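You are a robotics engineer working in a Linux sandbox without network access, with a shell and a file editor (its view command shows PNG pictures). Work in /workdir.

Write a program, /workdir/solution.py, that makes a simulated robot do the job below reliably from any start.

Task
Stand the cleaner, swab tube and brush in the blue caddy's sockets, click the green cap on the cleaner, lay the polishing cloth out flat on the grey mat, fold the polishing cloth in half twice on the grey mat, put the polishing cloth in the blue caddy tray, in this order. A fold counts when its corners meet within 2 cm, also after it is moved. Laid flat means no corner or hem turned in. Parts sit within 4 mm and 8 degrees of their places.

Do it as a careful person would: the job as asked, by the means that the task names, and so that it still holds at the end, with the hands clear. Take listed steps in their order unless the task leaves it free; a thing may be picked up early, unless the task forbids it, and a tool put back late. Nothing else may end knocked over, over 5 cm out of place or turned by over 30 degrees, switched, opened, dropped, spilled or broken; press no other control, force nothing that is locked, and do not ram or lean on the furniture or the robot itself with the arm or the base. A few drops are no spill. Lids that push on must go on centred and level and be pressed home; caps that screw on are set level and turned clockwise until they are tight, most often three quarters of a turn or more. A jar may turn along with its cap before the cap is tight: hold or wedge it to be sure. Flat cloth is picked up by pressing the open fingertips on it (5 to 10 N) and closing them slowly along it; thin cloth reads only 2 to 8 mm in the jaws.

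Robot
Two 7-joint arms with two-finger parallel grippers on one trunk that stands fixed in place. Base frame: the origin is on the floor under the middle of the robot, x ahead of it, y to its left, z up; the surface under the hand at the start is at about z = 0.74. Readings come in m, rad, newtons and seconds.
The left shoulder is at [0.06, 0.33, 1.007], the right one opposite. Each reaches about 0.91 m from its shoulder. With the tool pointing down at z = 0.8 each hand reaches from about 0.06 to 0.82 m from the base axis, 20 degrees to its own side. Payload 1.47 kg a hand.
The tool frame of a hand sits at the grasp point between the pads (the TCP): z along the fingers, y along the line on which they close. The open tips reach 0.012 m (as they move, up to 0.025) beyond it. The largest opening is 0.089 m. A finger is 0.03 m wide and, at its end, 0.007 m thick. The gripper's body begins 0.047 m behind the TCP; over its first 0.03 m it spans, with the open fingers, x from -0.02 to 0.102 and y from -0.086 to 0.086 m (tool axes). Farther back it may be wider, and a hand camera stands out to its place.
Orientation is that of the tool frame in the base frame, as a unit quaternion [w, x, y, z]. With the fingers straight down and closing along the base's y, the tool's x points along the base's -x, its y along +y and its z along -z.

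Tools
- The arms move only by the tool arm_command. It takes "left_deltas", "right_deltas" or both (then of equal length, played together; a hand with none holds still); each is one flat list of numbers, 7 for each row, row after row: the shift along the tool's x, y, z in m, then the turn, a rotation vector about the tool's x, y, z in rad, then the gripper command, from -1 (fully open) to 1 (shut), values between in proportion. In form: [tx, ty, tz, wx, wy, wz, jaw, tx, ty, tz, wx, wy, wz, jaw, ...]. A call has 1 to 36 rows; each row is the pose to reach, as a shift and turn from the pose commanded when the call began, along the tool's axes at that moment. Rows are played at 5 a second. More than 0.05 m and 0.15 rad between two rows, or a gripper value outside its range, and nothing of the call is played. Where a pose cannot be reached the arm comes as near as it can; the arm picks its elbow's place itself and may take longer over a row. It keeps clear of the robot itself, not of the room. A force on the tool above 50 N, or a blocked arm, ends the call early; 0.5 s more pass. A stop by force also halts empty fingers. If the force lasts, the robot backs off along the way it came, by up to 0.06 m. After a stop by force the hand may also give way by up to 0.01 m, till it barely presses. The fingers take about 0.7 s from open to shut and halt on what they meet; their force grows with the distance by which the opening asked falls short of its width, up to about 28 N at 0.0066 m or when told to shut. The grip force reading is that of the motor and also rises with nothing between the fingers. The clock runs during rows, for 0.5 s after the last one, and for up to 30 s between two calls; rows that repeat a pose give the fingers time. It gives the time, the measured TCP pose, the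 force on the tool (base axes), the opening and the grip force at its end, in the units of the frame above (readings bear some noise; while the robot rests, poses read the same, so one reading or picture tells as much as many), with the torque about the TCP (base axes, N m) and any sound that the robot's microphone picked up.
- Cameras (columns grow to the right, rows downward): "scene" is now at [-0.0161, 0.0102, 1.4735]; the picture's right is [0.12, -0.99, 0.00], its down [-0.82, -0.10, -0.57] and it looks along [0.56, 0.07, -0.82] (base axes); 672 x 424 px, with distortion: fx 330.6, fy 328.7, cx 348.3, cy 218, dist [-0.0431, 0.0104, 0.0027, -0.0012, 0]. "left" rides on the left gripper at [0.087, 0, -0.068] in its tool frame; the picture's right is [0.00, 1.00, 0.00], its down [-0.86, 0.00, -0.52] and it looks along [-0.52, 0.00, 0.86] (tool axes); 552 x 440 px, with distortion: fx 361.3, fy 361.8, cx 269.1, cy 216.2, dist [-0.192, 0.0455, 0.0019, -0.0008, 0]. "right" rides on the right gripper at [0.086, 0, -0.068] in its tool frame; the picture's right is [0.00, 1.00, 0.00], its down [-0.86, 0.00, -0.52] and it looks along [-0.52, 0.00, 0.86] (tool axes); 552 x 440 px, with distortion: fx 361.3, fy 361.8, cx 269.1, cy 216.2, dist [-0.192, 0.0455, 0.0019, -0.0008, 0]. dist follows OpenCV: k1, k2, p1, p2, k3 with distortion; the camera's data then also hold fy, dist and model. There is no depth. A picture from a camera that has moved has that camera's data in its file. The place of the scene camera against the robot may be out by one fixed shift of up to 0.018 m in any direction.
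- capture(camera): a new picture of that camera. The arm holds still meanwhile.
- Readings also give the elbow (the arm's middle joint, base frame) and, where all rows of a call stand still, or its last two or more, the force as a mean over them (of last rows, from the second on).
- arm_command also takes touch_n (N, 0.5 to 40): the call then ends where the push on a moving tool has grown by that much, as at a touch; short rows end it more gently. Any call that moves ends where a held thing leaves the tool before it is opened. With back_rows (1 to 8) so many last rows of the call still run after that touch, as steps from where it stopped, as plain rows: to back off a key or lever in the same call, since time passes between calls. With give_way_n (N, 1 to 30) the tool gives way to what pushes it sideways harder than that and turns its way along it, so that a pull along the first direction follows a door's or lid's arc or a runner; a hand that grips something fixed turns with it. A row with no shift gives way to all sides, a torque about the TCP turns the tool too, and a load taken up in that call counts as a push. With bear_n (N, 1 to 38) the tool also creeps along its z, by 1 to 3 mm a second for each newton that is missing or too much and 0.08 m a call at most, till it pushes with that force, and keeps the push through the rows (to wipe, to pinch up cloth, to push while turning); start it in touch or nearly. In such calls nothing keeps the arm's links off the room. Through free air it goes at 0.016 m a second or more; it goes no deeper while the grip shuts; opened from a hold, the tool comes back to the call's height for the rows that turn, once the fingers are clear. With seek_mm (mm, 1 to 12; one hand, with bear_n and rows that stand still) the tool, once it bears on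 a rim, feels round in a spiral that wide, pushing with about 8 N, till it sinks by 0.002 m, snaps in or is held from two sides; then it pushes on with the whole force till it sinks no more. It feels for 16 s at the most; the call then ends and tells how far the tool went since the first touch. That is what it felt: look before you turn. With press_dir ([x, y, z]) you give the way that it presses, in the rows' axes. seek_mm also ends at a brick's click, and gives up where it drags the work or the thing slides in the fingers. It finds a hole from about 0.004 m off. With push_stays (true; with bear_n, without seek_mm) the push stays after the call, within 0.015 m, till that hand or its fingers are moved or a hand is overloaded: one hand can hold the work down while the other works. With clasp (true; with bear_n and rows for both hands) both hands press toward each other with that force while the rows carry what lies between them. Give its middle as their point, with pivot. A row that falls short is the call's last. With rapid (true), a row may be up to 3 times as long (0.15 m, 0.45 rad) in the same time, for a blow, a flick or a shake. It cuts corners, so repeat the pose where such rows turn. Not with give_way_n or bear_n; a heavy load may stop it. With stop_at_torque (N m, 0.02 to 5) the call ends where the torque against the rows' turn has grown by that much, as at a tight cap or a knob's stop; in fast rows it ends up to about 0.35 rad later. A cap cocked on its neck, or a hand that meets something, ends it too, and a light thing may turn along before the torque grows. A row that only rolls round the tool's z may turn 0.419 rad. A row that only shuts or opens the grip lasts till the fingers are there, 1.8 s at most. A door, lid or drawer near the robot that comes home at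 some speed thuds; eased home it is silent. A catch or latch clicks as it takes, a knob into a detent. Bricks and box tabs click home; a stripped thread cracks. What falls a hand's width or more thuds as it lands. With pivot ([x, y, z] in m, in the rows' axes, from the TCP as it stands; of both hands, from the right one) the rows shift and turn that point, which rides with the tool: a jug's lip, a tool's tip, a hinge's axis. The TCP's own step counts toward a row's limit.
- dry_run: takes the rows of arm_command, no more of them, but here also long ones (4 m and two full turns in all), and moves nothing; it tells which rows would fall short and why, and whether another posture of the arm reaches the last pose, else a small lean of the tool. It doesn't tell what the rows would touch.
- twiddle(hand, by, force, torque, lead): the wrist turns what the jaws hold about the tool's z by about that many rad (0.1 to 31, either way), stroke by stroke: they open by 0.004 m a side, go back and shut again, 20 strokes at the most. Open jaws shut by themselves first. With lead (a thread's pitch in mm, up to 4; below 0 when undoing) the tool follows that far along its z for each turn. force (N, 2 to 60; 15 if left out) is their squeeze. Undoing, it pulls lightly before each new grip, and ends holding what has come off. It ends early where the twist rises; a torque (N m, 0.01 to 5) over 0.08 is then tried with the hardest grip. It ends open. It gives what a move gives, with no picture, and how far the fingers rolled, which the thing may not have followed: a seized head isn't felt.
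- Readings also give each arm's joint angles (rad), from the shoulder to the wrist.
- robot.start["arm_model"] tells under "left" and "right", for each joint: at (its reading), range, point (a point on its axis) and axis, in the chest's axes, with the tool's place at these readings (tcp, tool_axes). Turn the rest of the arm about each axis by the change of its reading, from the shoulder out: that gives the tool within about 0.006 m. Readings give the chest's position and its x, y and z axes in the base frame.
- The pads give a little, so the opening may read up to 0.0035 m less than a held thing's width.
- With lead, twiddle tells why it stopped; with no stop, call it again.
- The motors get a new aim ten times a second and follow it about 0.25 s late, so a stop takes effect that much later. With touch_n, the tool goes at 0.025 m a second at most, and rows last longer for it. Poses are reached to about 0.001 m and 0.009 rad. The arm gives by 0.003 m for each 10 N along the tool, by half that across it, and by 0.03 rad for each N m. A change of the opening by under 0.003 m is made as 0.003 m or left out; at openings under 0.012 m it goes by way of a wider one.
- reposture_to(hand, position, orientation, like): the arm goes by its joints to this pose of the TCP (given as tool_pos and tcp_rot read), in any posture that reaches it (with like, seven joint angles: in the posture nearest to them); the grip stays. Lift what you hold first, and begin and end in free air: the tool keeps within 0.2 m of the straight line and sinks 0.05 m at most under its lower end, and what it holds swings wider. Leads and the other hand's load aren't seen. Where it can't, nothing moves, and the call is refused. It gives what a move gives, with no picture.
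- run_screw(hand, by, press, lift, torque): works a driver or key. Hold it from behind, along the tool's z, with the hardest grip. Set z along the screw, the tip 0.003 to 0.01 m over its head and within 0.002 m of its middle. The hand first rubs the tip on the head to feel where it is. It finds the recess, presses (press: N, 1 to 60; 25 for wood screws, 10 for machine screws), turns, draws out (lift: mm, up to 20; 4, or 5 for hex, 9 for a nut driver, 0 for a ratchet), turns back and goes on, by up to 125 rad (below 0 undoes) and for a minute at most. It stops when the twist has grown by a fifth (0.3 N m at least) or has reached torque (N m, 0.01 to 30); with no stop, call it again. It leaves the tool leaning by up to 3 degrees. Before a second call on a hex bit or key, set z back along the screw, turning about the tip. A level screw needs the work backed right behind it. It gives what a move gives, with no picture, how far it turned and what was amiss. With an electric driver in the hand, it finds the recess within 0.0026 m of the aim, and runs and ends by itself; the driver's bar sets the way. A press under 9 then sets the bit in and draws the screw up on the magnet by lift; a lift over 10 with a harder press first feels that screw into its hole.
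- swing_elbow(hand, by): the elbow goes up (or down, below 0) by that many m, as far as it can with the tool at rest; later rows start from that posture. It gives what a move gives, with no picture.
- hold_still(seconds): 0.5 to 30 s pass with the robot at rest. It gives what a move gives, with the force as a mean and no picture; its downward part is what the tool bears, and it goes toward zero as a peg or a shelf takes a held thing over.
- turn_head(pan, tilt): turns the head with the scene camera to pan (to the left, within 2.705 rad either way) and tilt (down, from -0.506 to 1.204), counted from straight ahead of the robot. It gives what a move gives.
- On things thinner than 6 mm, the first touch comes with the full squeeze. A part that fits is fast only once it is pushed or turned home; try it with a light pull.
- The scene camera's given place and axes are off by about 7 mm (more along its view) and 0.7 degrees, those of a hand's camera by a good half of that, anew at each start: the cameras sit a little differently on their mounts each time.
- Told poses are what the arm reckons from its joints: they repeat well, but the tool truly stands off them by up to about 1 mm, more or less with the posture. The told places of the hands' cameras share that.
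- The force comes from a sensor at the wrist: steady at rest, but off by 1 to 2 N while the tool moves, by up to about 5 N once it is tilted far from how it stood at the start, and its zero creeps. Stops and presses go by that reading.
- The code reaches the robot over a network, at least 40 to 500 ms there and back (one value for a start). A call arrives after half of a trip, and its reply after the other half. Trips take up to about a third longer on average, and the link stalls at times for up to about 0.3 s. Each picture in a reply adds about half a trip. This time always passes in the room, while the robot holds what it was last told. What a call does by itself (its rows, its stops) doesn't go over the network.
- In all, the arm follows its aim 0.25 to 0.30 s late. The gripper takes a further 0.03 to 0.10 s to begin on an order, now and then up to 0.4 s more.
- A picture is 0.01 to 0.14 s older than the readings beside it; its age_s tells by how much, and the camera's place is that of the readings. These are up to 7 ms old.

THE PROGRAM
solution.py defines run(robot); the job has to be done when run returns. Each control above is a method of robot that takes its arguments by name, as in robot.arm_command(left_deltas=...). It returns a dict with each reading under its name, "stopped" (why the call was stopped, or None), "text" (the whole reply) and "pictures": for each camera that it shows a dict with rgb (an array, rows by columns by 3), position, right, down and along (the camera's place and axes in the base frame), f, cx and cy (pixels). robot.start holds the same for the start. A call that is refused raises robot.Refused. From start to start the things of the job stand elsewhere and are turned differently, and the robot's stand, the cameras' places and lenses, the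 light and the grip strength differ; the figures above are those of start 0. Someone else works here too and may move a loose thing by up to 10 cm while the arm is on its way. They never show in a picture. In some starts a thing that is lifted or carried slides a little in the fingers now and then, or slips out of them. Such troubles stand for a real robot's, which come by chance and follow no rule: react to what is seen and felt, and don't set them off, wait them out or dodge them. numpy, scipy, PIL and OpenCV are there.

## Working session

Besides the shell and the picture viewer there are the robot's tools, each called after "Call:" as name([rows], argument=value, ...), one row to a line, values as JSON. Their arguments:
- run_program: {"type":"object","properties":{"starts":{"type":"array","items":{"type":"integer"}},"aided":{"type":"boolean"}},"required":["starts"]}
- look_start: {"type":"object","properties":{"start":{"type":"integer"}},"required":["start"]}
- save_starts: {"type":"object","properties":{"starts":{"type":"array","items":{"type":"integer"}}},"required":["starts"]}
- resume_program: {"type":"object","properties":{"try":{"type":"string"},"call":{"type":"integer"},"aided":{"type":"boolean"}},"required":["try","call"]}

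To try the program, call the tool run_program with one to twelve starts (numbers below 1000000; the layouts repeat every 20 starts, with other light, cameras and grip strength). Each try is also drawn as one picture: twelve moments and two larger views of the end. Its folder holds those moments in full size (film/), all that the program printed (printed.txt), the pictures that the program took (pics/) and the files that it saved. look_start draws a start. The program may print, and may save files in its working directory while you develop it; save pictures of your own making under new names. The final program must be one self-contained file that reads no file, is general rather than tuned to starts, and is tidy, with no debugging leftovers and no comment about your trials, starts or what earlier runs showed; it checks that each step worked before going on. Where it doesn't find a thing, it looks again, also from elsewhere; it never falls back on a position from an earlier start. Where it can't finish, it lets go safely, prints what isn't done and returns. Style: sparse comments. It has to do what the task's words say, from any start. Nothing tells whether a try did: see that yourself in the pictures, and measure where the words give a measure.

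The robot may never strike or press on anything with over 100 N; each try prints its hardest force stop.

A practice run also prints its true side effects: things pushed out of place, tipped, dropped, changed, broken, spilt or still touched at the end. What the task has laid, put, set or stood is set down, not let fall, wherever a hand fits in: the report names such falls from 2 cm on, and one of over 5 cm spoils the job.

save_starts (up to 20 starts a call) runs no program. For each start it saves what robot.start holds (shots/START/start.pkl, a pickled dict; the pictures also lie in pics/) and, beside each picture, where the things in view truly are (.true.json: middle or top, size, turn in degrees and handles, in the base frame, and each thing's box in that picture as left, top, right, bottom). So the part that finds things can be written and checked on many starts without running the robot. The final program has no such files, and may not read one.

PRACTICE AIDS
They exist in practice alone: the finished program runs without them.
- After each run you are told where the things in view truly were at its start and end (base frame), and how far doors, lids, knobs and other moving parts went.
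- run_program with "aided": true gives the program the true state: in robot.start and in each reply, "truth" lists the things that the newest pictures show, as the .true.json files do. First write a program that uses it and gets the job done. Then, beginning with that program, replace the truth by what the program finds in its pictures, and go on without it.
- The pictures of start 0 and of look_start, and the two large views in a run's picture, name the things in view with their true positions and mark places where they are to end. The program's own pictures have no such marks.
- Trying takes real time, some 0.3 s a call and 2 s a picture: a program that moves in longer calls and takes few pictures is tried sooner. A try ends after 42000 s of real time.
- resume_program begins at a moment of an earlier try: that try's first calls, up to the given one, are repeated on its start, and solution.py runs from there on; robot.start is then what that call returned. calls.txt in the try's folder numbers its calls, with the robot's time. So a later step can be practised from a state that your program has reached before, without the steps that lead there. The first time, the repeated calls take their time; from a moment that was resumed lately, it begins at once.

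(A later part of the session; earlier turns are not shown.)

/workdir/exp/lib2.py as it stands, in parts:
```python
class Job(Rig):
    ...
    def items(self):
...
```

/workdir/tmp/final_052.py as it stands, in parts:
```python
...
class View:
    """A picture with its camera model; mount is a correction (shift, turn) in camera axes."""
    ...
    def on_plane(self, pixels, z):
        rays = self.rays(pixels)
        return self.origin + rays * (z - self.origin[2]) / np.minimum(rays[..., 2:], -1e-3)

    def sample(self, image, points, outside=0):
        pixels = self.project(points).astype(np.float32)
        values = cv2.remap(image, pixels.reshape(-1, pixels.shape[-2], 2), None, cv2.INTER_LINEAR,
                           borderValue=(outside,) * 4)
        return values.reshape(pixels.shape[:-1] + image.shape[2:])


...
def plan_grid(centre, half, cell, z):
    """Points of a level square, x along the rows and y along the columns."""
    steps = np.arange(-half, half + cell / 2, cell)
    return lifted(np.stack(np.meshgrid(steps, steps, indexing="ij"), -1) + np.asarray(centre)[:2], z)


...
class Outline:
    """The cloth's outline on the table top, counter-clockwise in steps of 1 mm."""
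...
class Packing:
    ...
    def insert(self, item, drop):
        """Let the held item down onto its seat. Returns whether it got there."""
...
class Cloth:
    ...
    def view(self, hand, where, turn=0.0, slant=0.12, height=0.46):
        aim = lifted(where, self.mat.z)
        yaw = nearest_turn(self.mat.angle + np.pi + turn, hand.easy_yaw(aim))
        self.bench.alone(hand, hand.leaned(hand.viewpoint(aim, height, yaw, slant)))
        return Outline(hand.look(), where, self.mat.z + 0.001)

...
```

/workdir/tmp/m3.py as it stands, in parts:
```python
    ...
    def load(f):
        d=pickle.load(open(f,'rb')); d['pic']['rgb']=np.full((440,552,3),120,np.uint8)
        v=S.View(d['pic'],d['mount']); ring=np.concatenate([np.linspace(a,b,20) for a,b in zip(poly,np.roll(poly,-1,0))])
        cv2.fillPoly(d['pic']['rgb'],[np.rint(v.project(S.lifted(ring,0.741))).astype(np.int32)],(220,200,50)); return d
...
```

Call:
run_program(starts=[220,221,222,223,224,225,226,227,228,229,230,231], aided=false)

```text
start 220: the program ran to its end; ended at 2583 s after 757 calls; force stops 0; side effects: none; picture: runs/052_start220/film.png
truly, at the start (base frame, m): screen cleaner middle [0.37, -0.151, 0.791], turned -142.0 degrees; swab tube middle [0.369, -0.209, 0.779], turned -95.0 degrees; dust brush middle [0.379, -0.258, 0.79], turned -109.0 degrees; cleaner cap middle [0.378, -0.349, 0.754], turned -97.0 degrees; polishing cloth middle [0.536, 0.263, 0.756], its own corners [[0.495, 0.224, 0.741], [0.555, 0.179, 0.755], [0.592, 0.328, 0.743], [0.468, 0.287, 0.741]], 27% lying open; grey mat top [0.52, 0.04, 0.74], turned -90.0 degrees; blue caddy tray top [0.525, -0.265, 0.744], turned -90.0 degrees; cleaning caddy middle [0.553, -0.265, 0.756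], turned -90.0 degrees; bench supply middle [0.546, -0.53, 0.81], turned -90.0 degrees; red test lead middle [0.38, -0.566, 0.743]; dead battery middle [0.416, 0.438, 0.742], turned -90.0 degrees; black test lead middle [0.275, -0.566, 0.743]
truly, at the end (base frame, m): screen cleaner middle [0.653, -0.199, 0.795], turned 134.0 degrees; swab tube middle [0.653, -0.269, 0.783], turned 78.0 degrees; dust brush middle [0.654, -0.331, 0.794], turned -131.0 degrees; cleaner cap middle [0.653, -0.199, 0.837], turned -102.0 degrees; polishing cloth middle [0.524, -0.26, 0.748], its own corners [[0.595, -0.193, 0.745], [0.591, -0.187, 0.747], [0.594, -0.188, 0.752], [0.589, -0.192, 0.755]], 25% lying open; grey mat top [0.52, 0.04, 0.74], turned -90.0 degrees; blue caddy tray top [0.525, -0.265, 0.744], turned -90.0 degrees; dead battery middle [0.416, 0.438, 0.742], turned -90.0 degrees; smartphone cover middle [0.435, 0.52, 0.744], turned -90.0 degrees; bench supply middle [0.546, -0.53, 0.81], turned -90.0 degrees; cleaning caddy middle [0.553, -0.265, 0.756], turned -90.0 degrees; coil plate middle [0.555, 0.52, 0.743], turned -90.0 degrees; red test lead middle [0.38, -0.566, 0.743]; black test lead middle [0.275, -0.566, 0.743]; connector bracket middle [0.625, 0.52, 0.742], turned -90.0 degrees; new battery middle [0.426, 0.775, 0.754], turned -90.0 degrees

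start 221: the program ran to its end; ended at 1801 s after 473 calls; force stops 0; side effects: none; picture: runs/052_start221/film.png
truly, at the start (base frame, m): screen cleaner middle [0.389, -0.086, 0.791], turned -120.0 degrees; swab tube middle [0.371, -0.373, 0.779], turned -76.0 degrees; dust brush middle [0.379, -0.426, 0.79], turned -94.0 degrees; cleaner cap middle [0.375, -0.236, 0.754], turned -48.0 degrees; polishing cloth middle [0.466, 0.209, 0.756], its own corners [[0.438, 0.166, 0.741], [0.502, 0.13, 0.755], [0.538, 0.319, 0.741], [0.4, 0.211, 0.743]], 27% lying open; grey mat top [0.52, -0.01, 0.74], turned -90.0 degrees; blue caddy tray top [0.525, -0.315, 0.744], turned -90.0 degrees; cleaning caddy middle [0.553, -0.315, 0.756], turned -90.0 degrees
truly, at the end (base frame, m): screen cleaner middle [0.652, -0.249, 0.795], turned -123.0 degrees; swab tube middle [0.652, -0.319, 0.783], turned 94.0 degrees; dust brush middle [0.652, -0.381, 0.794], turned -93.0 degrees; cleaner cap middle [0.652, -0.249, 0.837], turned -35.0 degrees; polishing cloth middle [0.523, -0.312, 0.748], its own corners [[0.592, -0.239, 0.759], [0.59, -0.244, 0.745], [0.585, -0.237, 0.746], [0.59, -0.238, 0.745]], 26% lying open; grey mat top [0.52, -0.01, 0.74], turned -90.0 degrees; blue caddy tray top [0.524, -0.315, 0.744], turned -90.0 degrees; dead battery middle [0.416, 0.388, 0.742], turned -90.0 degrees; smartphone cover middle [0.435, 0.47, 0.744], turned -90.0 degrees; bench supply middle [0.546, -0.58, 0.81], turned -90.0 degrees; cleaning caddy middle [0.552, -0.315, 0.756], turned -90.0 degrees; coil plate middle [0.555, 0.47, 0.743], turned -90.0 degrees; red test lead middle [0.38, -0.616, 0.743]; black test lead middle [0.275, -0.616, 0.743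]; connector bracket middle [0.625, 0.47, 0.742], turned -90.0 degrees; new battery middle [0.426, 0.725, 0.754], turned -90.0 degrees

start 222: the program ran to its end; ended at 800 s after 246 calls; force stops 0; side effects: none; picture: runs/052_start222/film.png
truly, at the start (base frame, m): screen cleaner middle [0.334, -0.077, 0.791], turned -174.0 degrees; swab tube middle [0.319, 0.025, 0.779], turned 59.0 degrees; dust brush middle [0.353, -0.272, 0.79], turned -119.0 degrees; cleaner cap middle [0.386, -0.149, 0.754], turned 160.0 degrees; polishing cloth middle [0.481, 0.357, 0.756], its own corners [[0.452, 0.328, 0.741], [0.505, 0.28, 0.752], [0.574, 0.447, 0.741], [0.433, 0.388, 0.741]], 25% lying open; grey mat top [0.52, 0.14, 0.74], turned -90.0 degrees; blue caddy tray top [0.525, -0.165, 0.744], turned -90.0 degrees; cleaning caddy middle [0.553, -0.165, 0.756], turned -90.0 degrees; dead battery middle [0.416, 0.538, 0.742], turned -90.0 degrees; bench supply middle [0.546, -0.43, 0.81], turned -90.0 degrees; smartphone cover middle [0.435, 0.62, 0.744], turned -90.0 degrees; coil plate middle [0.555, 0.62, 0.743], turned -90.0 degrees; red test lead middle [0.38, -0.466, 0.743]
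truly, at the end (base frame, m): screen cleaner middle [0.653, -0.098, 0.795], turned -159.0 degrees; swab tube middle [0.654, -0.167, 0.783], turned 42.0 degrees; dust brush middle [0.654, -0.23, 0.794], turned -117.0 degrees; cleaner cap middle [0.653, -0.098, 0.837], turned 147.0 degrees; polishing cloth middle [0.527, -0.16, 0.748], its own corners [[0.596, -0.088, 0.747], [0.596, -0.093, 0.75], [0.599, -0.096, 0.745], [0.595, -0.088, 0.745]], 27% lying open; grey mat top [0.52, 0.14, 0.74], turned -90.0 degrees; blue caddy tray top [0.526, -0.164, 0.744], turned -90.0 degrees; dead battery middle [0.416, 0.538, 0.742], turned -90.0 degrees; smartphone cover middle [0.435, 0.62, 0.744], turned -90.0 degrees; bench supply middle [0.546, -0.43, 0.81], turned -90.0 degrees; cleaning caddy middle [0.554, -0.164, 0.756], turned -90.0 degrees; coil plate middle [0.555, 0.62, 0.743], turned -90.0 degrees; red test lead middle [0.38, -0.466, 0.743]; black test lead middle [0.275, -0.466, 0.743]; connector bracket middle [0.625, 0.62, 0.742], turned -90.0 degrees; new battery middle [0.426, 0.875, 0.754], turned -90.0 degrees

start 223: the program ran to its end; ended at 678 s after 227 calls; force stops 0; side effects: none; picture: runs/052_start223/film.png
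truly, at the start (base frame, m): screen cleaner middle [0.314, -0.329, 0.791], turned 24.0 degrees; swab tube middle [0.331, -0.442, 0.779], turned 94.0 degrees; dust brush middle [0.327, -0.396, 0.79], turned -88.0 degrees; cleaner cap middle [0.274, -0.435, 0.754], turned 124.0 degrees; polishing cloth middle [0.501, 0.234, 0.756], its own corners [[0.453, 0.215, 0.741], [0.491, 0.149, 0.754], [0.616, 0.293, 0.741], [0.463, 0.289, 0.741]], 26% lying open; grey mat top [0.47, -0.01, 0.74], turned -90.0 degrees; blue caddy tray top [0.475, -0.315, 0.744], turned -90.0 degrees; black banana plug middle [0.247, -0.763, 0.746], turned -180.0 degrees; black test lead middle [0.225, -0.616, 0.743]; black banana plug middle [0.203, -0.763, 0.746], turned -180.0 degrees; red banana plug middle [0.308, -0.763, 0.746], turned -180.0 degrees; red test lead middle [0.33, -0.616, 0.743]; red banana plug middle [0.352, -0.763, 0.746], turned -180.0 degrees; bench supply middle [0.496, -0.58, 0.81], turned -90.0 degrees; bench meter middle [0.5, -0.75, 0.79], turned -90.0 degrees; cleaning caddy middle [0.503, -0.315, 0.756], turned -90.0 degrees
truly, at the end (base frame, m): screen cleaner middle [0.6, -0.238, 0.795], turned -63.0 degrees; swab tube middle [0.6, -0.307, 0.783], turned 60.0 degrees; dust brush middle [0.6, -0.37, 0.794], turned -58.0 degrees; cleaner cap middle [0.6, -0.238, 0.837], turned 129.0 degrees; polishing cloth middle [0.471, -0.301, 0.748], its own corners [[0.541, -0.228, 0.749], [0.541, -0.235, 0.754], [0.54, -0.237, 0.745], [0.539, -0.229, 0.748]], 27% lying open; grey mat top [0.47, -0.01, 0.74], turned -90.0 degrees; blue caddy tray top [0.472, -0.304, 0.744], turned -90.0 degrees; dead battery middle [0.366, 0.388, 0.742], turned -90.0 degrees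; smartphone cover middle [0.385, 0.47, 0.744], turned -90.0 degrees; bench supply middle [0.496, -0.58, 0.81], turned -90.0 degrees; cleaning caddy middle [0.5, -0.304, 0.756], turned -90.0 degrees; coil plate middle [0.505, 0.47, 0.743], turned -90.0 degrees; connector bracket middle [0.575, 0.47, 0.742], turned -90.0 degrees; red test lead middle [0.33, -0.616, 0.743]; black test lead middle [0.225, -0.616, 0.743]; bench meter middle [0.5, -0.75, 0.79], turned -90.0 degrees

start 224: the program ran to its end; ended at 759 s after 238 calls; force stops 0; side effects: none; picture: runs/052_start224/film.png
truly, at the start (base frame, m): screen cleaner middle [0.359, -0.248, 0.791], turned 18.0 degrees; swab tube middle [0.356, -0.167, 0.779], turned -74.0 degrees; dust brush middle [0.331, -0.349, 0.79], turned -80.0 degrees; cleaner cap middle [0.369, -0.304, 0.754], turned 9.0 degrees; polishing cloth middle [0.563, 0.293, 0.757], its own corners [[0.515, 0.271, 0.741], [0.558, 0.207, 0.742], [0.631, 0.341, 0.741], [0.507, 0.336, 0.741]], 25% lying open; grey mat top [0.52, 0.04, 0.74], turned -90.0 degrees; blue caddy tray top [0.525, -0.265, 0.744], turned -90.0 degrees; cleaning caddy middle [0.553, -0.265, 0.756], turned -90.0 degrees; bench supply middle [0.546, -0.53, 0.81], turned -90.0 degrees; dead battery middle [0.416, 0.438, 0.742], turned -90.0 degrees; red test lead middle [0.38, -0.566, 0.743]; black test lead middle [0.275, -0.566, 0.743]
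truly, at the end (base frame, m): screen cleaner middle [0.654, -0.198, 0.795], turned -101.0 degrees; swab tube middle [0.655, -0.267, 0.783], turned -66.0 degrees; dust brush middle [0.654, -0.329, 0.794], turned -47.0 degrees; cleaner cap middle [0.654, -0.198, 0.837], turned 0.0 degrees; polishing cloth middle [0.526, -0.26, 0.748], its own corners [[0.593, -0.189, 0.752], [0.589, -0.184, 0.749], [0.591, -0.185, 0.747], [0.593, -0.19, 0.745]], 26% lying open; grey mat top [0.52, 0.04, 0.74], turned -90.0 degrees; blue caddy tray top [0.526, -0.264, 0.744], turned -90.0 degrees; dead battery middle [0.416, 0.438, 0.742], turned -90.0 degrees; smartphone cover middle [0.435, 0.52, 0.744], turned -90.0 degrees; bench supply middle [0.546, -0.53, 0.81], turned -90.0 degrees; cleaning caddy middle [0.554, -0.264, 0.756], turned -90.0 degrees; coil plate middle [0.555, 0.52, 0.743], turned -90.0 degrees; red test lead middle [0.38, -0.566, 0.743]; black test lead middle [0.275, -0.566, 0.743]; connector bracket middle [0.625, 0.52, 0.742], turned -90.0 degrees; new battery middle [0.426, 0.775, 0.754], turned -90.0 degrees

start 225: the program ran to its end; ended at 764 s after 241 calls; force stops 0; side effects: none; picture: runs/052_start225/film.png
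truly, at the start (base frame, m): screen cleaner middle [0.324, -0.28, 0.791], turned -158.0 degrees; swab tube middle [0.302, -0.218, 0.779], turned -124.0 degrees; dust brush middle [0.33, -0.348, 0.79], turned -97.0 degrees; cleaner cap middle [0.314, -0.417, 0.754], turned 96.0 degrees; polishing cloth middle [0.446, 0.241, 0.756], its own corners [[0.394, 0.224, 0.741], [0.416, 0.157, 0.748], [0.576, 0.285, 0.741], [0.393, 0.288, 0.741]], 29% lying open; grey mat top [0.47, -0.01, 0.74], turned -90.0 degrees; blue caddy tray top [0.475, -0.315, 0.744], turned -90.0 degrees; cleaning caddy middle [0.503, -0.315, 0.756], turned -90.0 degrees; bench supply middle [0.495, -0.58, 0.81], turned -90.0 degrees; dead battery middle [0.367, 0.388, 0.742], turned -90.0 degrees; red test lead middle [0.33, -0.617, 0.743]
truly, at the end (base frame, m): screen cleaner middle [0.6, -0.249, 0.795], turned -105.0 degrees; swab tube middle [0.6, -0.317, 0.783], turned -124.0 degrees; dust brush middle [0.6, -0.38, 0.794], turned -117.0 degrees; cleaner cap middle [0.6, -0.249, 0.837], turned -113.0 degrees; polishing cloth middle [0.47, -0.311, 0.748], its own corners [[0.537, -0.238, 0.749], [0.538, -0.243, 0.745], [0.539, -0.239, 0.746], [0.535, -0.235, 0.748]], 26% lying open; grey mat top [0.47, -0.01, 0.74], turned -90.0 degrees; blue caddy tray top [0.472, -0.314, 0.744], turned -90.0 degrees; dead battery middle [0.367, 0.388, 0.742], turned -90.0 degrees; smartphone cover middle [0.385, 0.47, 0.744], turned -90.0 degrees; bench supply middle [0.495, -0.58, 0.81], turned -90.0 degrees; cleaning caddy middle [0.5, -0.314, 0.756], turned -90.0 degrees; coil plate middle [0.505, 0.47, 0.743], turned -90.0 degrees; connector bracket middle [0.575, 0.47, 0.742], turned -90.0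 degrees; red test lead middle [0.33, -0.617, 0.743]; black test lead middle [0.225, -0.616, 0.743]; bench meter middle [0.5, -0.75, 0.79], turned -90.0 degrees

start 226: the program ran to its end; ended at 773 s after 253 calls; force stops 0; side effects: none; picture: runs/052_start226/film.png
truly, at the start (base frame, m): screen cleaner middle [0.353, -0.292, 0.791], turned -147.0 degrees; swab tube middle [0.329, -0.114, 0.779], turned 2.0 degrees; dust brush middle [0.339, -0.352, 0.79], turned -95.0 degrees; cleaner cap middle [0.351, -0.198, 0.754], turned 52.0 degrees; polishing cloth middle [0.564, 0.255, 0.757], its own corners [[0.529, 0.235, 0.741], [0.561, 0.177, 0.751], [0.685, 0.326, 0.741], [0.515, 0.292, 0.747]], 24% lying open; grey mat top [0.52, 0.04, 0.74], turned -90.0 degrees; blue caddy tray top [0.525, -0.265, 0.744], turned -90.0 degrees; cleaning caddy middle [0.553, -0.265, 0.756], turned -90.0 degrees; bench supply middle [0.546, -0.53, 0.81], turned -90.0 degrees
truly, at the end (base frame, m): screen cleaner middle [0.653, -0.198, 0.795], turned 145.0 degrees; swab tube middle [0.654, -0.267, 0.783], turned -41.0 degrees; dust brush middle [0.653, -0.33, 0.794], turned -95.0 degrees; cleaner cap middle [0.653, -0.198, 0.837], turned 6.0 degrees; polishing cloth middle [0.526, -0.262, 0.748], its own corners [[0.593, -0.187, 0.746], [0.591, -0.192, 0.745], [0.593, -0.189, 0.749], [0.591, -0.185, 0.747]], 26% lying open; grey mat top [0.52, 0.04, 0.74], turned -90.0 degrees; blue caddy tray top [0.526, -0.265, 0.744], turned -90.0 degrees; dead battery middle [0.416, 0.438, 0.742], turned -90.0 degrees; smartphone cover middle [0.435, 0.52, 0.744], turned -90.0 degrees; bench supply middle [0.546, -0.53, 0.81], turned -90.0 degrees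; cleaning caddy middle [0.554, -0.265, 0.756], turned -90.0 degrees; coil plate middle [0.555, 0.52, 0.743], turned -90.0 degrees; red test lead middle [0.38, -0.566, 0.743]; black test lead middle [0.275, -0.566, 0.743]; connector bracket middle [0.625, 0.52, 0.742], turned -90.0 degrees; new battery middle [0.426, 0.775, 0.754], turned -90.0 degrees

start 227: the program ran to its end; ended at 920 s after 294 calls; force stops 0; side effects: none; picture: runs/052_start227/film.png
truly, at the start (base frame, m): screen cleaner middle [0.435, -0.113, 0.791], turned -132.0 degrees; swab tube middle [0.382, -0.188, 0.779], turned -85.0 degrees; dust brush middle [0.441, -0.308, 0.79], turned -93.0 degrees; cleaner cap middle [0.435, -0.177, 0.754], turned -52.0 degrees; polishing cloth middle [0.584, 0.313, 0.757], its own corners [[0.542, 0.283, 0.741], [0.589, 0.221, 0.754], [0.686, 0.385, 0.741], [0.533, 0.351, 0.749]], 26% lying open; grey mat top [0.57, 0.09, 0.74], turned -90.0 degrees; blue caddy tray top [0.575, -0.215, 0.744], turned -90.0 degrees; cleaning caddy middle [0.603, -0.215, 0.756], turned -90.0 degrees; bench supply middle [0.596, -0.48, 0.81], turned -90.0 degrees; red test lead middle [0.43, -0.516, 0.743]; black test lead middle [0.325, -0.516, 0.743]
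truly, at the end (base frame, m): screen cleaner middle [0.703, -0.148, 0.795], turned 141.0 degrees; swab tube middle [0.703, -0.217, 0.783], turned -159.0 degrees; dust brush middle [0.703, -0.28, 0.794], turned -95.0 degrees; cleaner cap middle [0.703, -0.148, 0.837], turned -51.0 degrees; polishing cloth middle [0.577, -0.211, 0.748], its own corners [[0.646, -0.136, 0.75], [0.646, -0.138, 0.749], [0.648, -0.148, 0.745], [0.642, -0.141, 0.752]], 27% lying open; grey mat top [0.57, 0.09, 0.74], turned -90.0 degrees; blue caddy tray top [0.575, -0.215, 0.744], turned -90.0 degrees; dead battery middle [0.466, 0.488, 0.742], turned -90.0 degrees; smartphone cover middle [0.485, 0.57, 0.744], turned -90.0 degrees; bench supply middle [0.596, -0.48, 0.81], turned -90.0 degrees; black test lead middle [0.325, -0.516, 0.743]; red test lead middle [0.43, -0.516, 0.743]; cleaning caddy middle [0.603, -0.215, 0.756], turned -90.0 degrees; coil plate middle [0.605, 0.57, 0.743], turned -90.0 degrees; connector bracket middle [0.675, 0.57, 0.742], turned -90.0 degrees

start 228: the program ran to its end; ended at 1265 s after 329 calls; force stops 0; side effects: none; picture: runs/052_start228/film.png
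truly, at the start (base frame, m): screen cleaner middle [0.36, -0.214, 0.791], turned -105.0 degrees; swab tube middle [0.37, -0.386, 0.779], turned -115.0 degrees; dust brush middle [0.391, -0.314, 0.79], turned -104.0 degrees; cleaner cap middle [0.335, -0.276, 0.754], turned -22.0 degrees; polishing cloth middle [0.533, 0.274, 0.757], its own corners [[0.48, 0.249, 0.741], [0.52, 0.183, 0.76], [0.663, 0.321, 0.741], [0.492, 0.326, 0.759]], 28% lying open; grey mat top [0.52, 0.04, 0.74], turned -90.0 degrees; blue caddy tray top [0.525, -0.265, 0.744], turned -90.0 degrees; cleaning caddy middle [0.553, -0.265, 0.756], turned -90.0 degrees; dead battery middle [0.416, 0.438, 0.742], turned -90.0 degrees; bench supply middle [0.546, -0.53, 0.81], turned -90.0 degrees
truly, at the end (base frame, m): screen cleaner middle [0.653, -0.197, 0.795], turned -159.0 degrees; swab tube middle [0.653, -0.267, 0.783], turned -114.0 degrees; dust brush middle [0.652, -0.33, 0.794], turned -146.0 degrees; cleaner cap middle [0.653, -0.197, 0.837], turned -71.0 degrees; polishing cloth middle [0.521, -0.26, 0.748], its own corners [[0.589, -0.186, 0.746], [0.591, -0.191, 0.745], [0.588, -0.187, 0.751], [0.583, -0.183, 0.747]], 26% lying open; grey mat top [0.52, 0.04, 0.74], turned -90.0 degrees; blue caddy tray top [0.525, -0.262, 0.744], turned -91.0 degrees; dead battery middle [0.416, 0.438, 0.742], turned -90.0 degrees; smartphone cover middle [0.435, 0.52, 0.744], turned -90.0 degrees; bench supply middle [0.546, -0.53, 0.81], turned -90.0 degrees; cleaning caddy middle [0.553, -0.262, 0.756], turned -91.0 degrees; coil plate middle [0.555, 0.52, 0.743], turned -90.0 degrees; red test lead middle [0.38, -0.566, 0.743]; black test lead middle [0.275, -0.566, 0.743]; connector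 bracket middle [0.625, 0.52, 0.742], turned -90.0 degrees; new battery middle [0.426, 0.775, 0.754], turned -90.0 degrees

start 229: the program ran to its end; ended at 687 s after 210 calls; force stops 0; side effects: none; picture: runs/052_start229/film.png
truly, at the start (base frame, m): screen cleaner middle [0.386, -0.17, 0.791], turned -119.0 degrees; swab tube middle [0.34, -0.36, 0.779], turned 8.0 degrees; dust brush middle [0.347, -0.302, 0.79], turned -75.0 degrees; cleaner cap middle [0.37, -0.23, 0.754], turned 20.0 degrees; polishing cloth middle [0.462, 0.274, 0.757], its own corners [[0.43, 0.241, 0.741], [0.48, 0.194, 0.757], [0.569, 0.355, 0.741], [0.412, 0.306, 0.744]], 26% lying open; grey mat top [0.52, 0.04, 0.74], turned -90.0 degrees; blue caddy tray top [0.525, -0.265, 0.744], turned -90.0 degrees; cleaning caddy middle [0.553, -0.265, 0.756], turned -90.0 degrees; bench supply middle [0.546, -0.53, 0.81], turned -90.0 degrees
truly, at the end (base frame, m): screen cleaner middle [0.65, -0.188, 0.795], turned 171.0 degrees; swab tube middle [0.653, -0.257, 0.783], turned 10.0 degrees; dust brush middle [0.655, -0.319, 0.794], turned -74.0 degrees; cleaner cap middle [0.65, -0.188, 0.837], turned -123.0 degrees; polishing cloth middle [0.524, -0.256, 0.748], its own corners [[0.593, -0.18, 0.747], [0.594, -0.186, 0.75], [0.593, -0.191, 0.746], [0.589, -0.181, 0.746]], 25% lying open; grey mat top [0.52, 0.04, 0.74], turned -90.0 degrees; blue caddy tray top [0.525, -0.258, 0.744], turned -88.0 degrees; dead battery middle [0.416, 0.438, 0.742], turned -90.0 degrees; smartphone cover middle [0.435, 0.52, 0.744], turned -90.0 degrees; bench supply middle [0.546, -0.53, 0.81], turned -90.0 degrees; cleaning caddy middle [0.553, -0.257,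 0.756], turned -88.0 degrees; coil plate middle [0.555, 0.52, 0.743], turned -90.0 degrees; red test lead middle [0.38, -0.566, 0.743]; black test lead middle [0.275, -0.566, 0.743]; connector bracket middle [0.625, 0.52, 0.742], turned -90.0 degrees; new battery middle [0.426, 0.775, 0.754], turned -90.0 degrees

start 230: the program ran to its end; ended at 752 s after 231 calls; force stops 0; side effects: none; picture: runs/052_start230/film.png
truly, at the start (base frame, m): screen cleaner middle [0.313, -0.189, 0.791], turned -40.0 degrees; swab tube middle [0.374, -0.369, 0.779], turned -124.0 degrees; dust brush middle [0.374, -0.463, 0.79], turned -110.0 degrees; cleaner cap middle [0.351, -0.26, 0.754], turned -159.0 degrees; polishing cloth middle [0.486, 0.166, 0.757], its own corners [[0.439, 0.134, 0.741], [0.491, 0.079, 0.754], [0.604, 0.237, 0.741], [0.433, 0.212, 0.741]], 28% lying open; grey mat top [0.52, -0.06, 0.74], turned -90.0 degrees; blue caddy tray top [0.525, -0.365, 0.744], turned -90.0 degrees; cleaning caddy middle [0.553, -0.365, 0.756], turned -90.0 degrees; bench supply middle [0.546, -0.63, 0.81], turned -90.0 degrees; dead battery middle [0.416, 0.338, 0.742], turned -90.0 degrees; smartphone cover middle [0.435, 0.42, 0.744], turned -90.0 degrees; red test lead middle [0.38, -0.666, 0.743]; coil plate middle [0.555, 0.42, 0.743], turned -90.0 degrees; black test lead middle [0.275, -0.666, 0.743]; connector bracket middle [0.625, 0.42, 0.742], turned -90.0 degrees
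truly, at the end (base frame, m): screen cleaner middle [0.653, -0.299, 0.795], turned -13.0 degrees; swab tube middle [0.652, -0.368, 0.783], turned -149.0 degrees; dust brush middle [0.653, -0.431, 0.794], turned -108.0 degrees; cleaner cap middle [0.653, -0.299, 0.838], turned -179.0 degrees; polishing cloth middle [0.525, -0.354, 0.748], its own corners [[0.594, -0.283, 0.748], [0.59, -0.279, 0.747], [0.593, -0.281, 0.746], [0.594, -0.285, 0.745]], 25% lying open; grey mat top [0.52, -0.06, 0.74], turned -90.0 degrees; blue caddy tray top [0.525, -0.365, 0.744], turned -90.0 degrees; dead battery middle [0.416, 0.338, 0.742], turned -90.0 degrees; smartphone cover middle [0.435, 0.42, 0.744], turned -90.0 degrees; bench supply middle [0.546, -0.63, 0.81], turned -90.0 degrees; cleaning caddy middle [0.553, -0.365, 0.756], turned -90.0 degrees; coil plate middle [0.555, 0.42, 0.743], turned -90.0 degrees; red test lead middle [0.38, -0.666, 0.743]; black test lead middle [0.275, -0.666, 0.743]; connector bracket middle [0.625, 0.42, 0.742], turned -90.0 degrees; new battery middle [0.426, 0.675, 0.754], turned -90.0 degrees

start 231: the program ran to its end; ended at 761 s after 226 calls; force stops 0; side effects: none; picture: runs/052_start231/film.png
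truly, at the start (base frame, m): screen cleaner middle [0.384, -0.105, 0.791], turned 7.0 degrees; swab tube middle [0.303, -0.317, 0.779], turned 147.0 degrees; dust brush middle [0.368, -0.298, 0.79], turned -90.0 degrees; cleaner cap middle [0.373, -0.205, 0.754], turned -6.0 degrees; polishing cloth middle [0.522, 0.344, 0.755], its own corners [[0.475, 0.299, 0.741], [0.54, 0.257, 0.748], [0.593, 0.444, 0.741], [0.457, 0.37, 0.743]], 28% lying open; grey mat top [0.52, 0.09, 0.74], turned -90.0 degrees; blue caddy tray top [0.525, -0.215, 0.744], turned -90.0 degrees; cleaning caddy middle [0.553, -0.215, 0.756], turned -90.0 degrees; bench supply middle [0.546, -0.48, 0.81], turned -90.0 degrees; dead battery middle [0.416, 0.488, 0.742], turned -90.0 degrees; red test lead middle [0.38, -0.516, 0.743]; black test lead middle [0.275, -0.516, 0.743]
truly, at the end (base frame, m): screen cleaner middle [0.654, -0.149, 0.795], turned 8.0 degrees; swab tube middle [0.654, -0.218, 0.783], turned 71.0 degrees; dust brush middle [0.654, -0.28, 0.794], turned -88.0 degrees; cleaner cap middle [0.654, -0.149, 0.837], turned 0.0 degrees; polishing cloth middle [0.525, -0.212, 0.75], its own corners [[0.597, -0.14, 0.748], [0.567, -0.137, 0.745], [0.573, -0.134, 0.746], [0.593, -0.136, 0.745]], 26% lying open; grey mat top [0.52, 0.09, 0.74], turned -90.0 degrees; blue caddy tray top [0.526, -0.214, 0.744], turned -90.0 degrees; dead battery middle [0.416, 0.488, 0.742], turned -90.0 degrees; smartphone cover middle [0.435, 0.57, 0.744], turned -90.0 degrees; bench supply middle [0.546, -0.48, 0.81], turned -90.0 degrees; cleaning caddy middle [0.554, -0.214, 0.756], turned -90.0 degrees; coil plate middle [0.555, 0.57, 0.743], turned -90.0 degrees; red test lead middle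 [0.38, -0.516, 0.743]; black test lead middle [0.275, -0.516, 0.743]; connector bracket middle [0.625, 0.57, 0.742], turned -90.0 degrees; new battery middle [0.426, 0.825, 0.754], turned -90.0 degrees
```

```bash
cd /workdir; cat > tmp/gap.py <<'P'
import numpy as np
E={220:[[0.595,-0.193,0.745],[0.591,-0.187,0.747],[0.594,-0.188,0.752],[0.589,-0.192,0.755]],
221:[[0.592,-0.239,0.759],[0.59,-0.244,0.745],[0.585,-0.237,0.746],[0.59,-0.238,0.745]],
222:[[0.596,-0.088,0.747],[0.596,-0.093,0.75],[0.599,-0.096,0.745],[0.595,-0.088,0.745]],
223:[[0.541,-0.228,0.749],[0.541,-0.235,0.754],[0.54,-0.237,0.745],[0.539,-0.229,0.748]],
224:[[0.593,-0.189,0.752],[0.589,-0.184,0.749],[0.591,-0.185,0.747],[0.593,-0.19,0.745]],
225:[[0.537,-0.238,0.749],[0.538,-0.243,0.745],[0.539,-0.239,0.746],[0.535,-0.235,0.748]],
226:[[0.593,-0.187,0.746],[0.591,-0.192,0.745],[0.593,-0.189,0.749],[0.591,-0.185,0.747]],
227:[[0.646,-0.136,0.75],[0.646,-0.138,0.749],[0.648,-0.148,0.745],[0.642,-0.141,0.752]],
228:[[0.589,-0.186,0.746],[0.591,-0.191,0.745],[0.588,-0.187,0.751],[0.583,-0.183,0.747]],
229:[[0.593,-0.18,0.747],[0.594,-0.186,0.75],[0.593,-0.191,0.746],[0.589,-0.181,0.746]],
230:[[0.594,-0.283,0.748],[0.59,-0.279,0.747],[0.593,-0.281,0.746],[0.594,-0.285,0.745]],
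231:[[0.597,-0.14,0.748],[0.567,-0.137,0.745],[0.573,-0.134,0.746],[0.593,-0.136,0.745]]}
for k,C in E.items():
    C=np.array(C); print(k, round(1000*np.linalg.norm(C[:,None]-C,axis=-1).max(),1))
P
python tmp/gap.py; for s in runs/052_*; do echo $s $(cat $s/printed.txt | head -3) $(ls $s/pics | wc -l); done; ls runs/052_start231 runs/052_start231/film; ls runs/052_start231/pics | tail -24; cmp solution.py tmp/final_052.py
```

```text
220 11.7
221 15.0
222 8.9
223 9.9
224 8.2
225 9.1
226 7.3
227 13.2
228 11.5
229 11.0
230 7.5
231 30.3
runs/052_start220 226
runs/052_start221 158
runs/052_start222 100
runs/052_start223 96
runs/052_start224 104
runs/052_start225 102
runs/052_start226 102
runs/052_start227 114
runs/052_start228 116
runs/052_start229 90
runs/052_start230 98
runs/052_start231 96
runs/052_start231:
calls.txt
film
film.png
pics
printed.txt
solution.py

runs/052_start231/film:
00_0s.png
01_27s.png
02_57s.png
03_94s.png
04_123s.png
05_159s.png
06_198s.png
07_255s.png
08_333s.png
09_478s.png
10_618s.png
11_761s.png
160_left.json
160_left.png
168_right.json
168_right.png
182_left.json
182_left.png
194_left.json
194_left.png
201_left.json
201_left.png
216_left.json
216_left.png
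218_left.json
218_left.png
229_left.json
229_left.png
236_left.json
236_left.png
259_left.json
259_left.png
262_right.json
262_right.png
270_right.json
270_right.png
```

View /workdir/runs/052_start231/film.png

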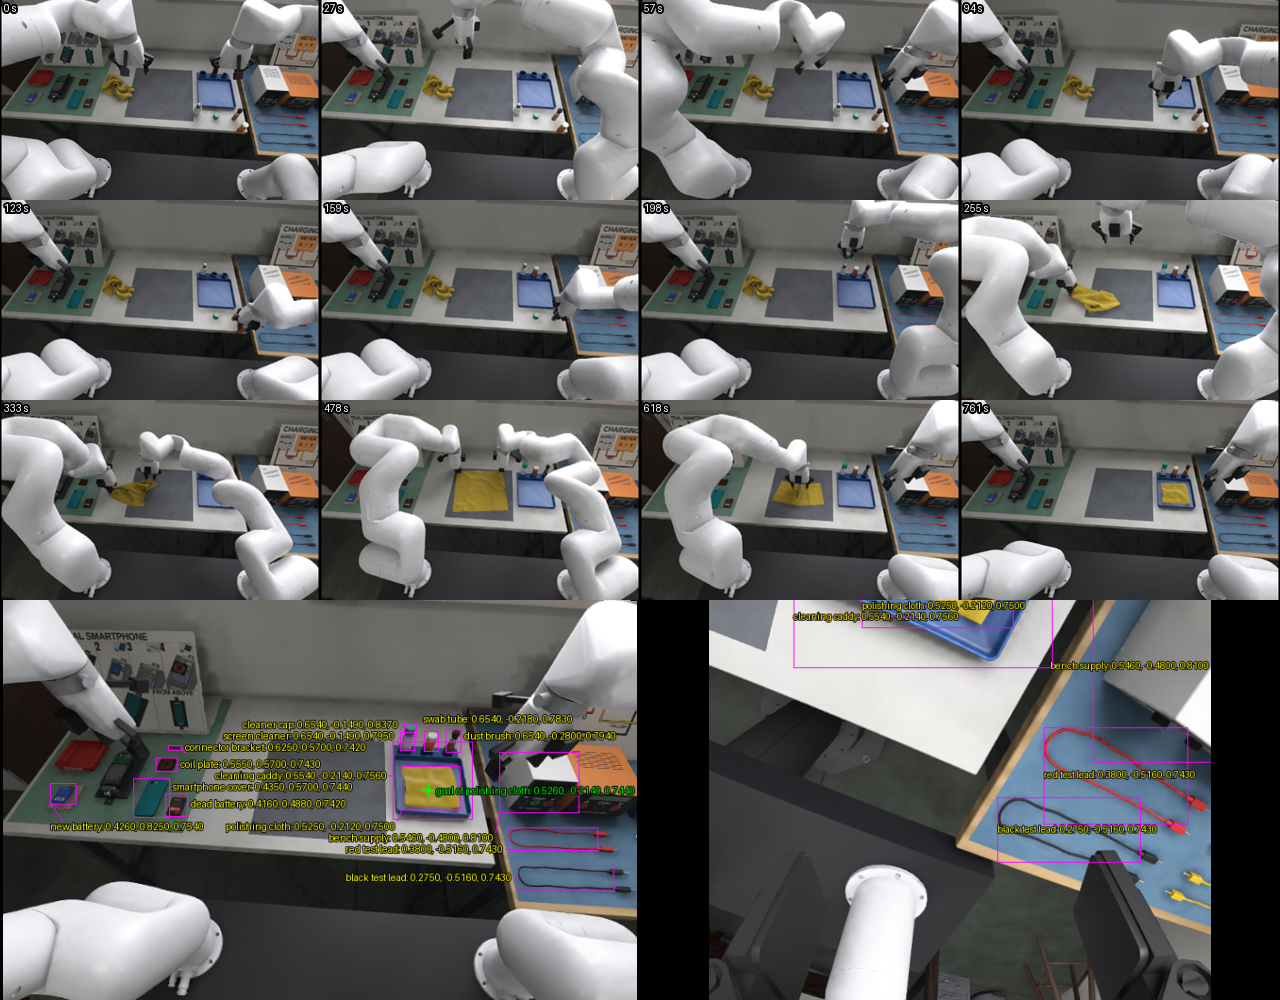

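```bash
cd /workdir; cat tools_m.py; P=runs/052_start231/pics; python tools_m.py 3 1.0 $P/216_left.png $P/218_left.png $P/229_left.png $P/236_left.png $P/259_left.png $P/270_right.png; tail -64 runs/052_start231/calls.txt | cut -c1-170; ls -la --time-style=full-iso runs/052_*/film.png
```

```text
import sys, cv2, numpy as np
def montage(files, out, cols=3, scale=1.0, label=True):
    ims=[]
    for f in files:
        im=cv2.imread(f) if isinstance(f,str) else f
        if scale!=1: im=cv2.resize(im,None,fx=scale,fy=scale,interpolation=cv2.INTER_AREA if scale<1 else cv2.INTER_CUBIC)
        if label and isinstance(f,str): cv2.putText(im,f.split('/')[-1][:-4],(4,14),0,0.5,(0,0,255),1)
        ims.append(im)
    H=max(i.shape[0] for i in ims); W=max(i.shape[1] for i in ims)
    rows=(len(ims)+cols-1)//cols
    M=np.zeros((rows*H,min(cols,len(ims))*W,3),np.uint8)
    for k,i in enumerate(ims): M[k//cols*H:k//cols*H+i.shape[0],k%cols*W:k%cols*W+i.shape[1]]=i
    cv2.imwrite(out,M)
if __name__=='__main__':
    montage(sys.argv[3:],'/workdir/tmp/m.png',int(sys.argv[1]),float(sys.argv[2]))
163 437.6 s arm_command
164 437.9 s capture
165 444.8 s arm_command
166 446.9 s arm_command
167 477.8 s hold_still
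168 479.4 s arm_command
169 482.2 s arm_command
170 490.6 s arm_command
171 492.8 s arm_command
172 523.6 s hold_still
173 554.4 s hold_still
174 556.2 s arm_command
175 562.3 s arm_command
176 562.6 s capture
177 566.8 s arm_command
178 567.1 s capture
179 571.8 s arm_command
180 576.4 s arm_command
181 577.9 s arm_command
182 580.6 s arm_command
183 582.3 s arm_command
184 584.9 s arm_command
185 588.5 s arm_command
186 591.9 s arm_command
187 598.1 s arm_command
188 598.4 s capture
189 601.8 s arm_command
190 606.1 s arm_command
191 607.7 s arm_command
192 609.2 s arm_command
193 612.1 s arm_command
194 614.6 s arm_command
195 615.0 s capture
196 618.1 s arm_command
197 626.8 s arm_command
198 628.3 s arm_command
199 630.0 s arm_command
200 643.9 s arm_command
201 645.4 s arm_command
202 646.9 s arm_command
203 655.9 s arm_command
204 657.6 s arm_command
205 688.4 s hold_still
206 690.9 s arm_command
207 698.3 s arm_command
208 700.0 s arm_command
209 701.9 s arm_command
210 706.3 s arm_command
211 710.6 s arm_command
212 716.7 s arm_command
213 719.8 s arm_command
214 726.4 s arm_command
215 726.8 s capture
216 731.3 s arm_command
217 731.6 s capture
218 735.5 s arm_command
219 737.8 s arm_command
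220 740.9 s arm_command
221 742.2 s arm_command
222 745.8 s arm_command
223 753.3 s arm_command
224 756.7 s arm_command
225 757.1 s capture
226 760.4 s arm_command
-rw-r--r-- 1 agent agent 1476974 1970-01-01 00:00:00.000000000 +0000 runs/052_start220/film.png
-rw-r--r-- 1 agent agent 1494052 1970-01-01 00:00:00.000000000 +0000 runs/052_start221/film.png
-rw-r--r-- 1 agent agent 1498754 1970-01-01 00:00:00.000000000 +0000 runs/052_start222/film.png
-rw-r--r-- 1 agent agent 1488245 1970-01-01 00:00:00.000000000 +0000 runs/052_start223/film.png
-rw-r--r-- 1 agent agent 1486152 1970-01-01 00:00:00.000000000 +0000 runs/052_start224/film.png
-rw-r--r-- 1 agent agent 1513892 1970-01-01 00:00:00.000000000 +0000 runs/052_start225/film.png
-rw-r--r-- 1 agent agent 1479140 1970-01-01 00:00:00.000000000 +0000 runs/052_start226/film.png
-rw-r--r-- 1 agent agent 1470043 1970-01-01 00:00:00.000000000 +0000 runs/052_start227/film.png
-rw-r--r-- 1 agent agent 1483184 1970-01-01 00:00:00.000000000 +0000 runs/052_start228/film.png
-rw-r--r-- 1 agent agent 1493204 1970-01-01 00:00:00.000000000 +0000 runs/052_start229/film.png
-rw-r--r-- 1 agent agent 1507304 1970-01-01 00:00:00.000000000 +0000 runs/052_start230/film.png
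-rw-r--r-- 1 agent agent 1488126 1970-01-01 00:00:00.000000000 +0000 runs/052_start231/film.png
```

View /workdir/tmp/m.png

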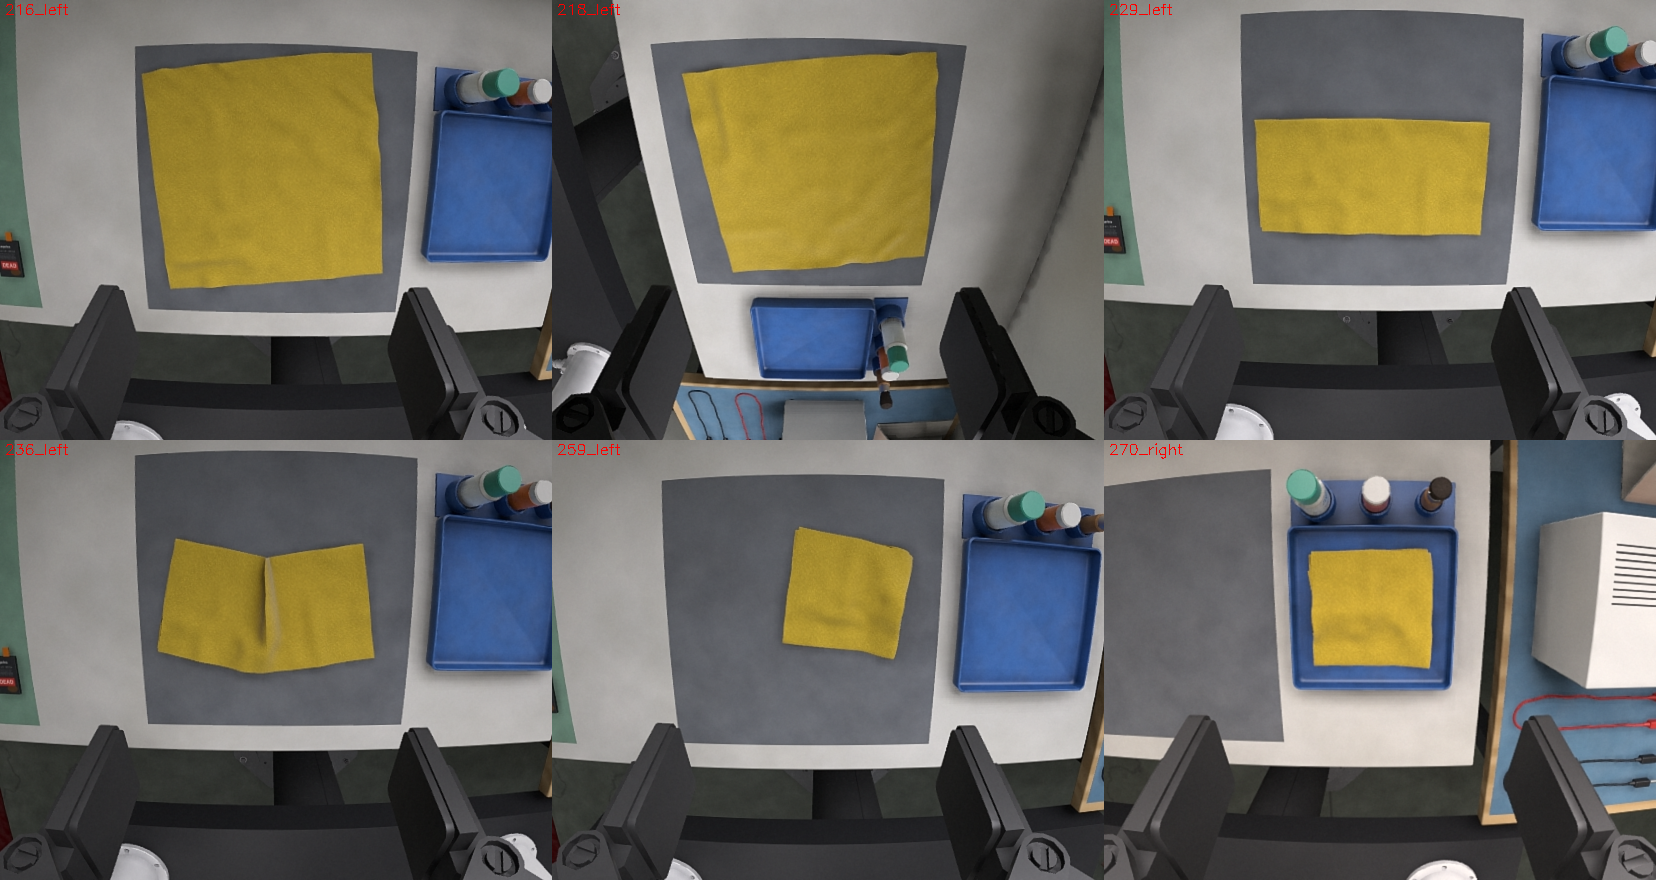

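```bash
cd /workdir; cat runs/052_start231/pics/259_left.json; cat > tmp/stages.py <<'P'
import sys,glob,json,os; sys.path.insert(0,'/workdir')
import numpy as np, cv2, importlib.util
spec=importlib.util.spec_from_file_location('S','/workdir/tmp/final_052.py'); S=importlib.util.module_from_spec(spec); spec.loader.exec_module(S)
def pic(f):
    d=json.load(open(f[:-4]+'.json')); d['rgb']=cv2.imread(f)[...,::-1].copy(); return d
def outline(f):
    v=S.View(pic(f)); c=v.on_plane(np.array([276.,200.]),0.741)[:2]; return S.Outline(v,c,0.741)
def top(o,half,cell): return o.view.sample(o.view.rgb,S.plan_grid(o.centre,half,cell,0.741))[::-1,::-1,::-1].copy()
if __name__=='__main__':
  for r in sorted(glob.glob('/workdir/runs/052_*')):
    print(r[-3:],end=': ')
    fs=sorted(glob.glob(r+'/pics/*.png'),key=lambda f:int(os.path.basename(f).split('_')[0]))
    for f in fs[34:]:
        o=outline(f)
        if o.corners: print(os.path.basename(f)[:-4].replace('_left','l').replace('_right','r'),'%d'%(1e3*o.area),end=' | ')
    print()
P
python tmp/stages.py
```

```text
{"position": [0.5766, 0.0687, 1.1985], "right": [-0.0072, -1.0, 0.0052], "down": [-0.9724, 0.0082, 0.2331], "along": [-0.2331, -0.0035, -0.9725], "f": 361.3, "cx": 269.1, "cy": 216.2, "fy": 361.8, "dist": [-0.192, 0.0455, 0.0019, -0.0008, 0], "model": "radial", "age_s": 0.048}220: 149l 23 | 158r 25 | 173l 43 | 181r 43 | 193l 72 | 203l 77 | 210l 88 | 221l 74 | 228l 76 | 235l 80 | 244l 79 | 256l 74 | 263r 24 | 274l 35 | 282r 22 | 293l 37 | 301r 25 | 314l 47 | 323r 45 | 334l 76 | 345l 73 | 353r 25 | 363l 25 | 365l 24 | 373r 25 | 388l 46 | 400l 58 | 411l 56 | 419r 30 | 429l 58 | 440l 60 | 449r 36 | 460l 48 | 470l 63 | 483l 62 | 492r 23 | 503l 73 | 509l 85 | 511l 85 | 521l 88 | 526l 88 | 539l 88 | 541l 87 | 552l 45 | 561l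 37 | 582l 23 | 584r 23 | 592l 23 | 599l 23 | 606l 23 | 614r 23 | 622l 26 | 631r 20 | 641l 36 | 649r 42 | 659l 58 | 666r 29 | 676l 49 | 689l 24 | 691l 24 | 698r 32 | 708l 36 | 710l 36 | 718r 26 | 728l 49 | 740l 70 | 747l 85 | 756l 89 | 761l 89 | 774l 89 | 776l 89 | 786l 45 | 793l 39 | 816l 22 | 818r 22 | 826r 22 | 
221: 147r 30 | 161l 31 | 163l 32 | 165l 32 | 174r 28 | 186l 33 | 194r 25 | 208l 28 | 210l 28 | 218r 29 | 229l 30 | 237r 34 | 248l 51 | 259l 66 | 268l 83 | 283l 84 | 285l 84 | 296l 43 | 303l 38 | 325l 22 | 333r 38 | 344l 57 | 354l 69 | 361l 76 | 367l 83 | 381l 83 | 383l 83 | 393l 41 | 395l 41 | 406l 38 | 415r 26 | 428l 40 | 435r 28 | 446l 67 | 454l 81 | 456l 80 | 463l 82 | 470l 82 | 483l 83 | 485l 82 | 496l 42 | 503l 37 | 524l 21 | 526r 21 | 534r 22 | 
222: 145r 32 | 157l 49 | 175l 58 | 187l 74 | 199l 71 | 205l 84 | 208l 85 | 218l 88 | 224l 87 | 239l 88 | 241l 86 | 252l 45 | 260l 40 | 282l 23 | 284r 22 | 293r 22 | 
223: 148r 36 | 160l 50 | 172l 66 | 181l 81 | 183l 81 | 194l 85 | 201l 85 | 217l 86 | 219l 85 | 230l 44 | 238l 39 | 260l 22 | 263r 23 | 271r 23 | 
224: 150l 20 | 159r 29 | 171l 46 | 183l 66 | 190l 70 | 197l 71 | 208l 69 | 215l 83 | 231l 84 | 233l 84 | 244l 42 | 252l 37 | 274l 21 | 277r 23 | 285r 23 | 
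225: 139l 24 | 148r 31 | 160l 41 | 168r 27 | 182l 69 | 189l 75 | 196l 76 | 198l 77 | 210l 70 | 217l 84 | 232l 85 | 234l 85 | 245l 43 | 253l 39 | 275l 22 | 277r 22 | 286r 22 | 
226: 148r 33 | 160l 42 | 169r 30 | 181l 30 | 183l 30 | 191r 44 | 205l 56 | 218l 72 | 225l 72 | 232l 86 | 247l 86 | 249l 87 | 260l 43 | 267l 38 | 289l 22 | 292r 22 | 300r 21 | 
227: 144r 29 | 158l 47 | 167r 35 | 179l 29 | 181l 29 | 189r 25 | 201l 34 | 209r 28 | 223l 27 | 225l 27 | 235r 26 | 246l 57 | 257l 75 | 264l 87 | 271l 89 | 276l 89 | 291l 89 | 293l 89 | 303l 45 | 311l 40 | 333l 23 | 335r 22 | 344r 22 | 
228: 146r 32 | 160l 44 | 168r 37 | 181l 44 | 189r 44 | 203l 57 | 214l 72 | 223l 85 | 238l 86 | 248l 85 | 259l 72 | 265l 78 | 272l 79 | 282l 78 | 298l 78 | 309l 73 | 316l 86 | 330l 86 | 332l 86 | 342l 43 | 350l 39 | 371l 22 | 373r 23 | 381r 23 | 
229: 146r 28 | 161l 47 | 173l 71 | 180l 83 | 195l 84 | 197l 84 | 210l 42 | 218l 38 | 240l 22 | 243r 23 | 251r 23 | 
230: 142l 24 | 151r 31 | 163l 46 | 177l 68 | 184l 82 | 186l 82 | 197l 85 | 204l 85 | 220l 86 | 222l 86 | 233l 44 | 243l 40 | 265l 22 | 268r 22 | 276r 22 | 
231: 139l 23 | 148r 34 | 160l 43 | 168r 30 | 182l 48 | 194l 67 | 201l 84 | 216l 85 | 218l 86 | 229l 43 | 236l 39 | 259l 21 | 262r 21 | 270r 22 | 
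```

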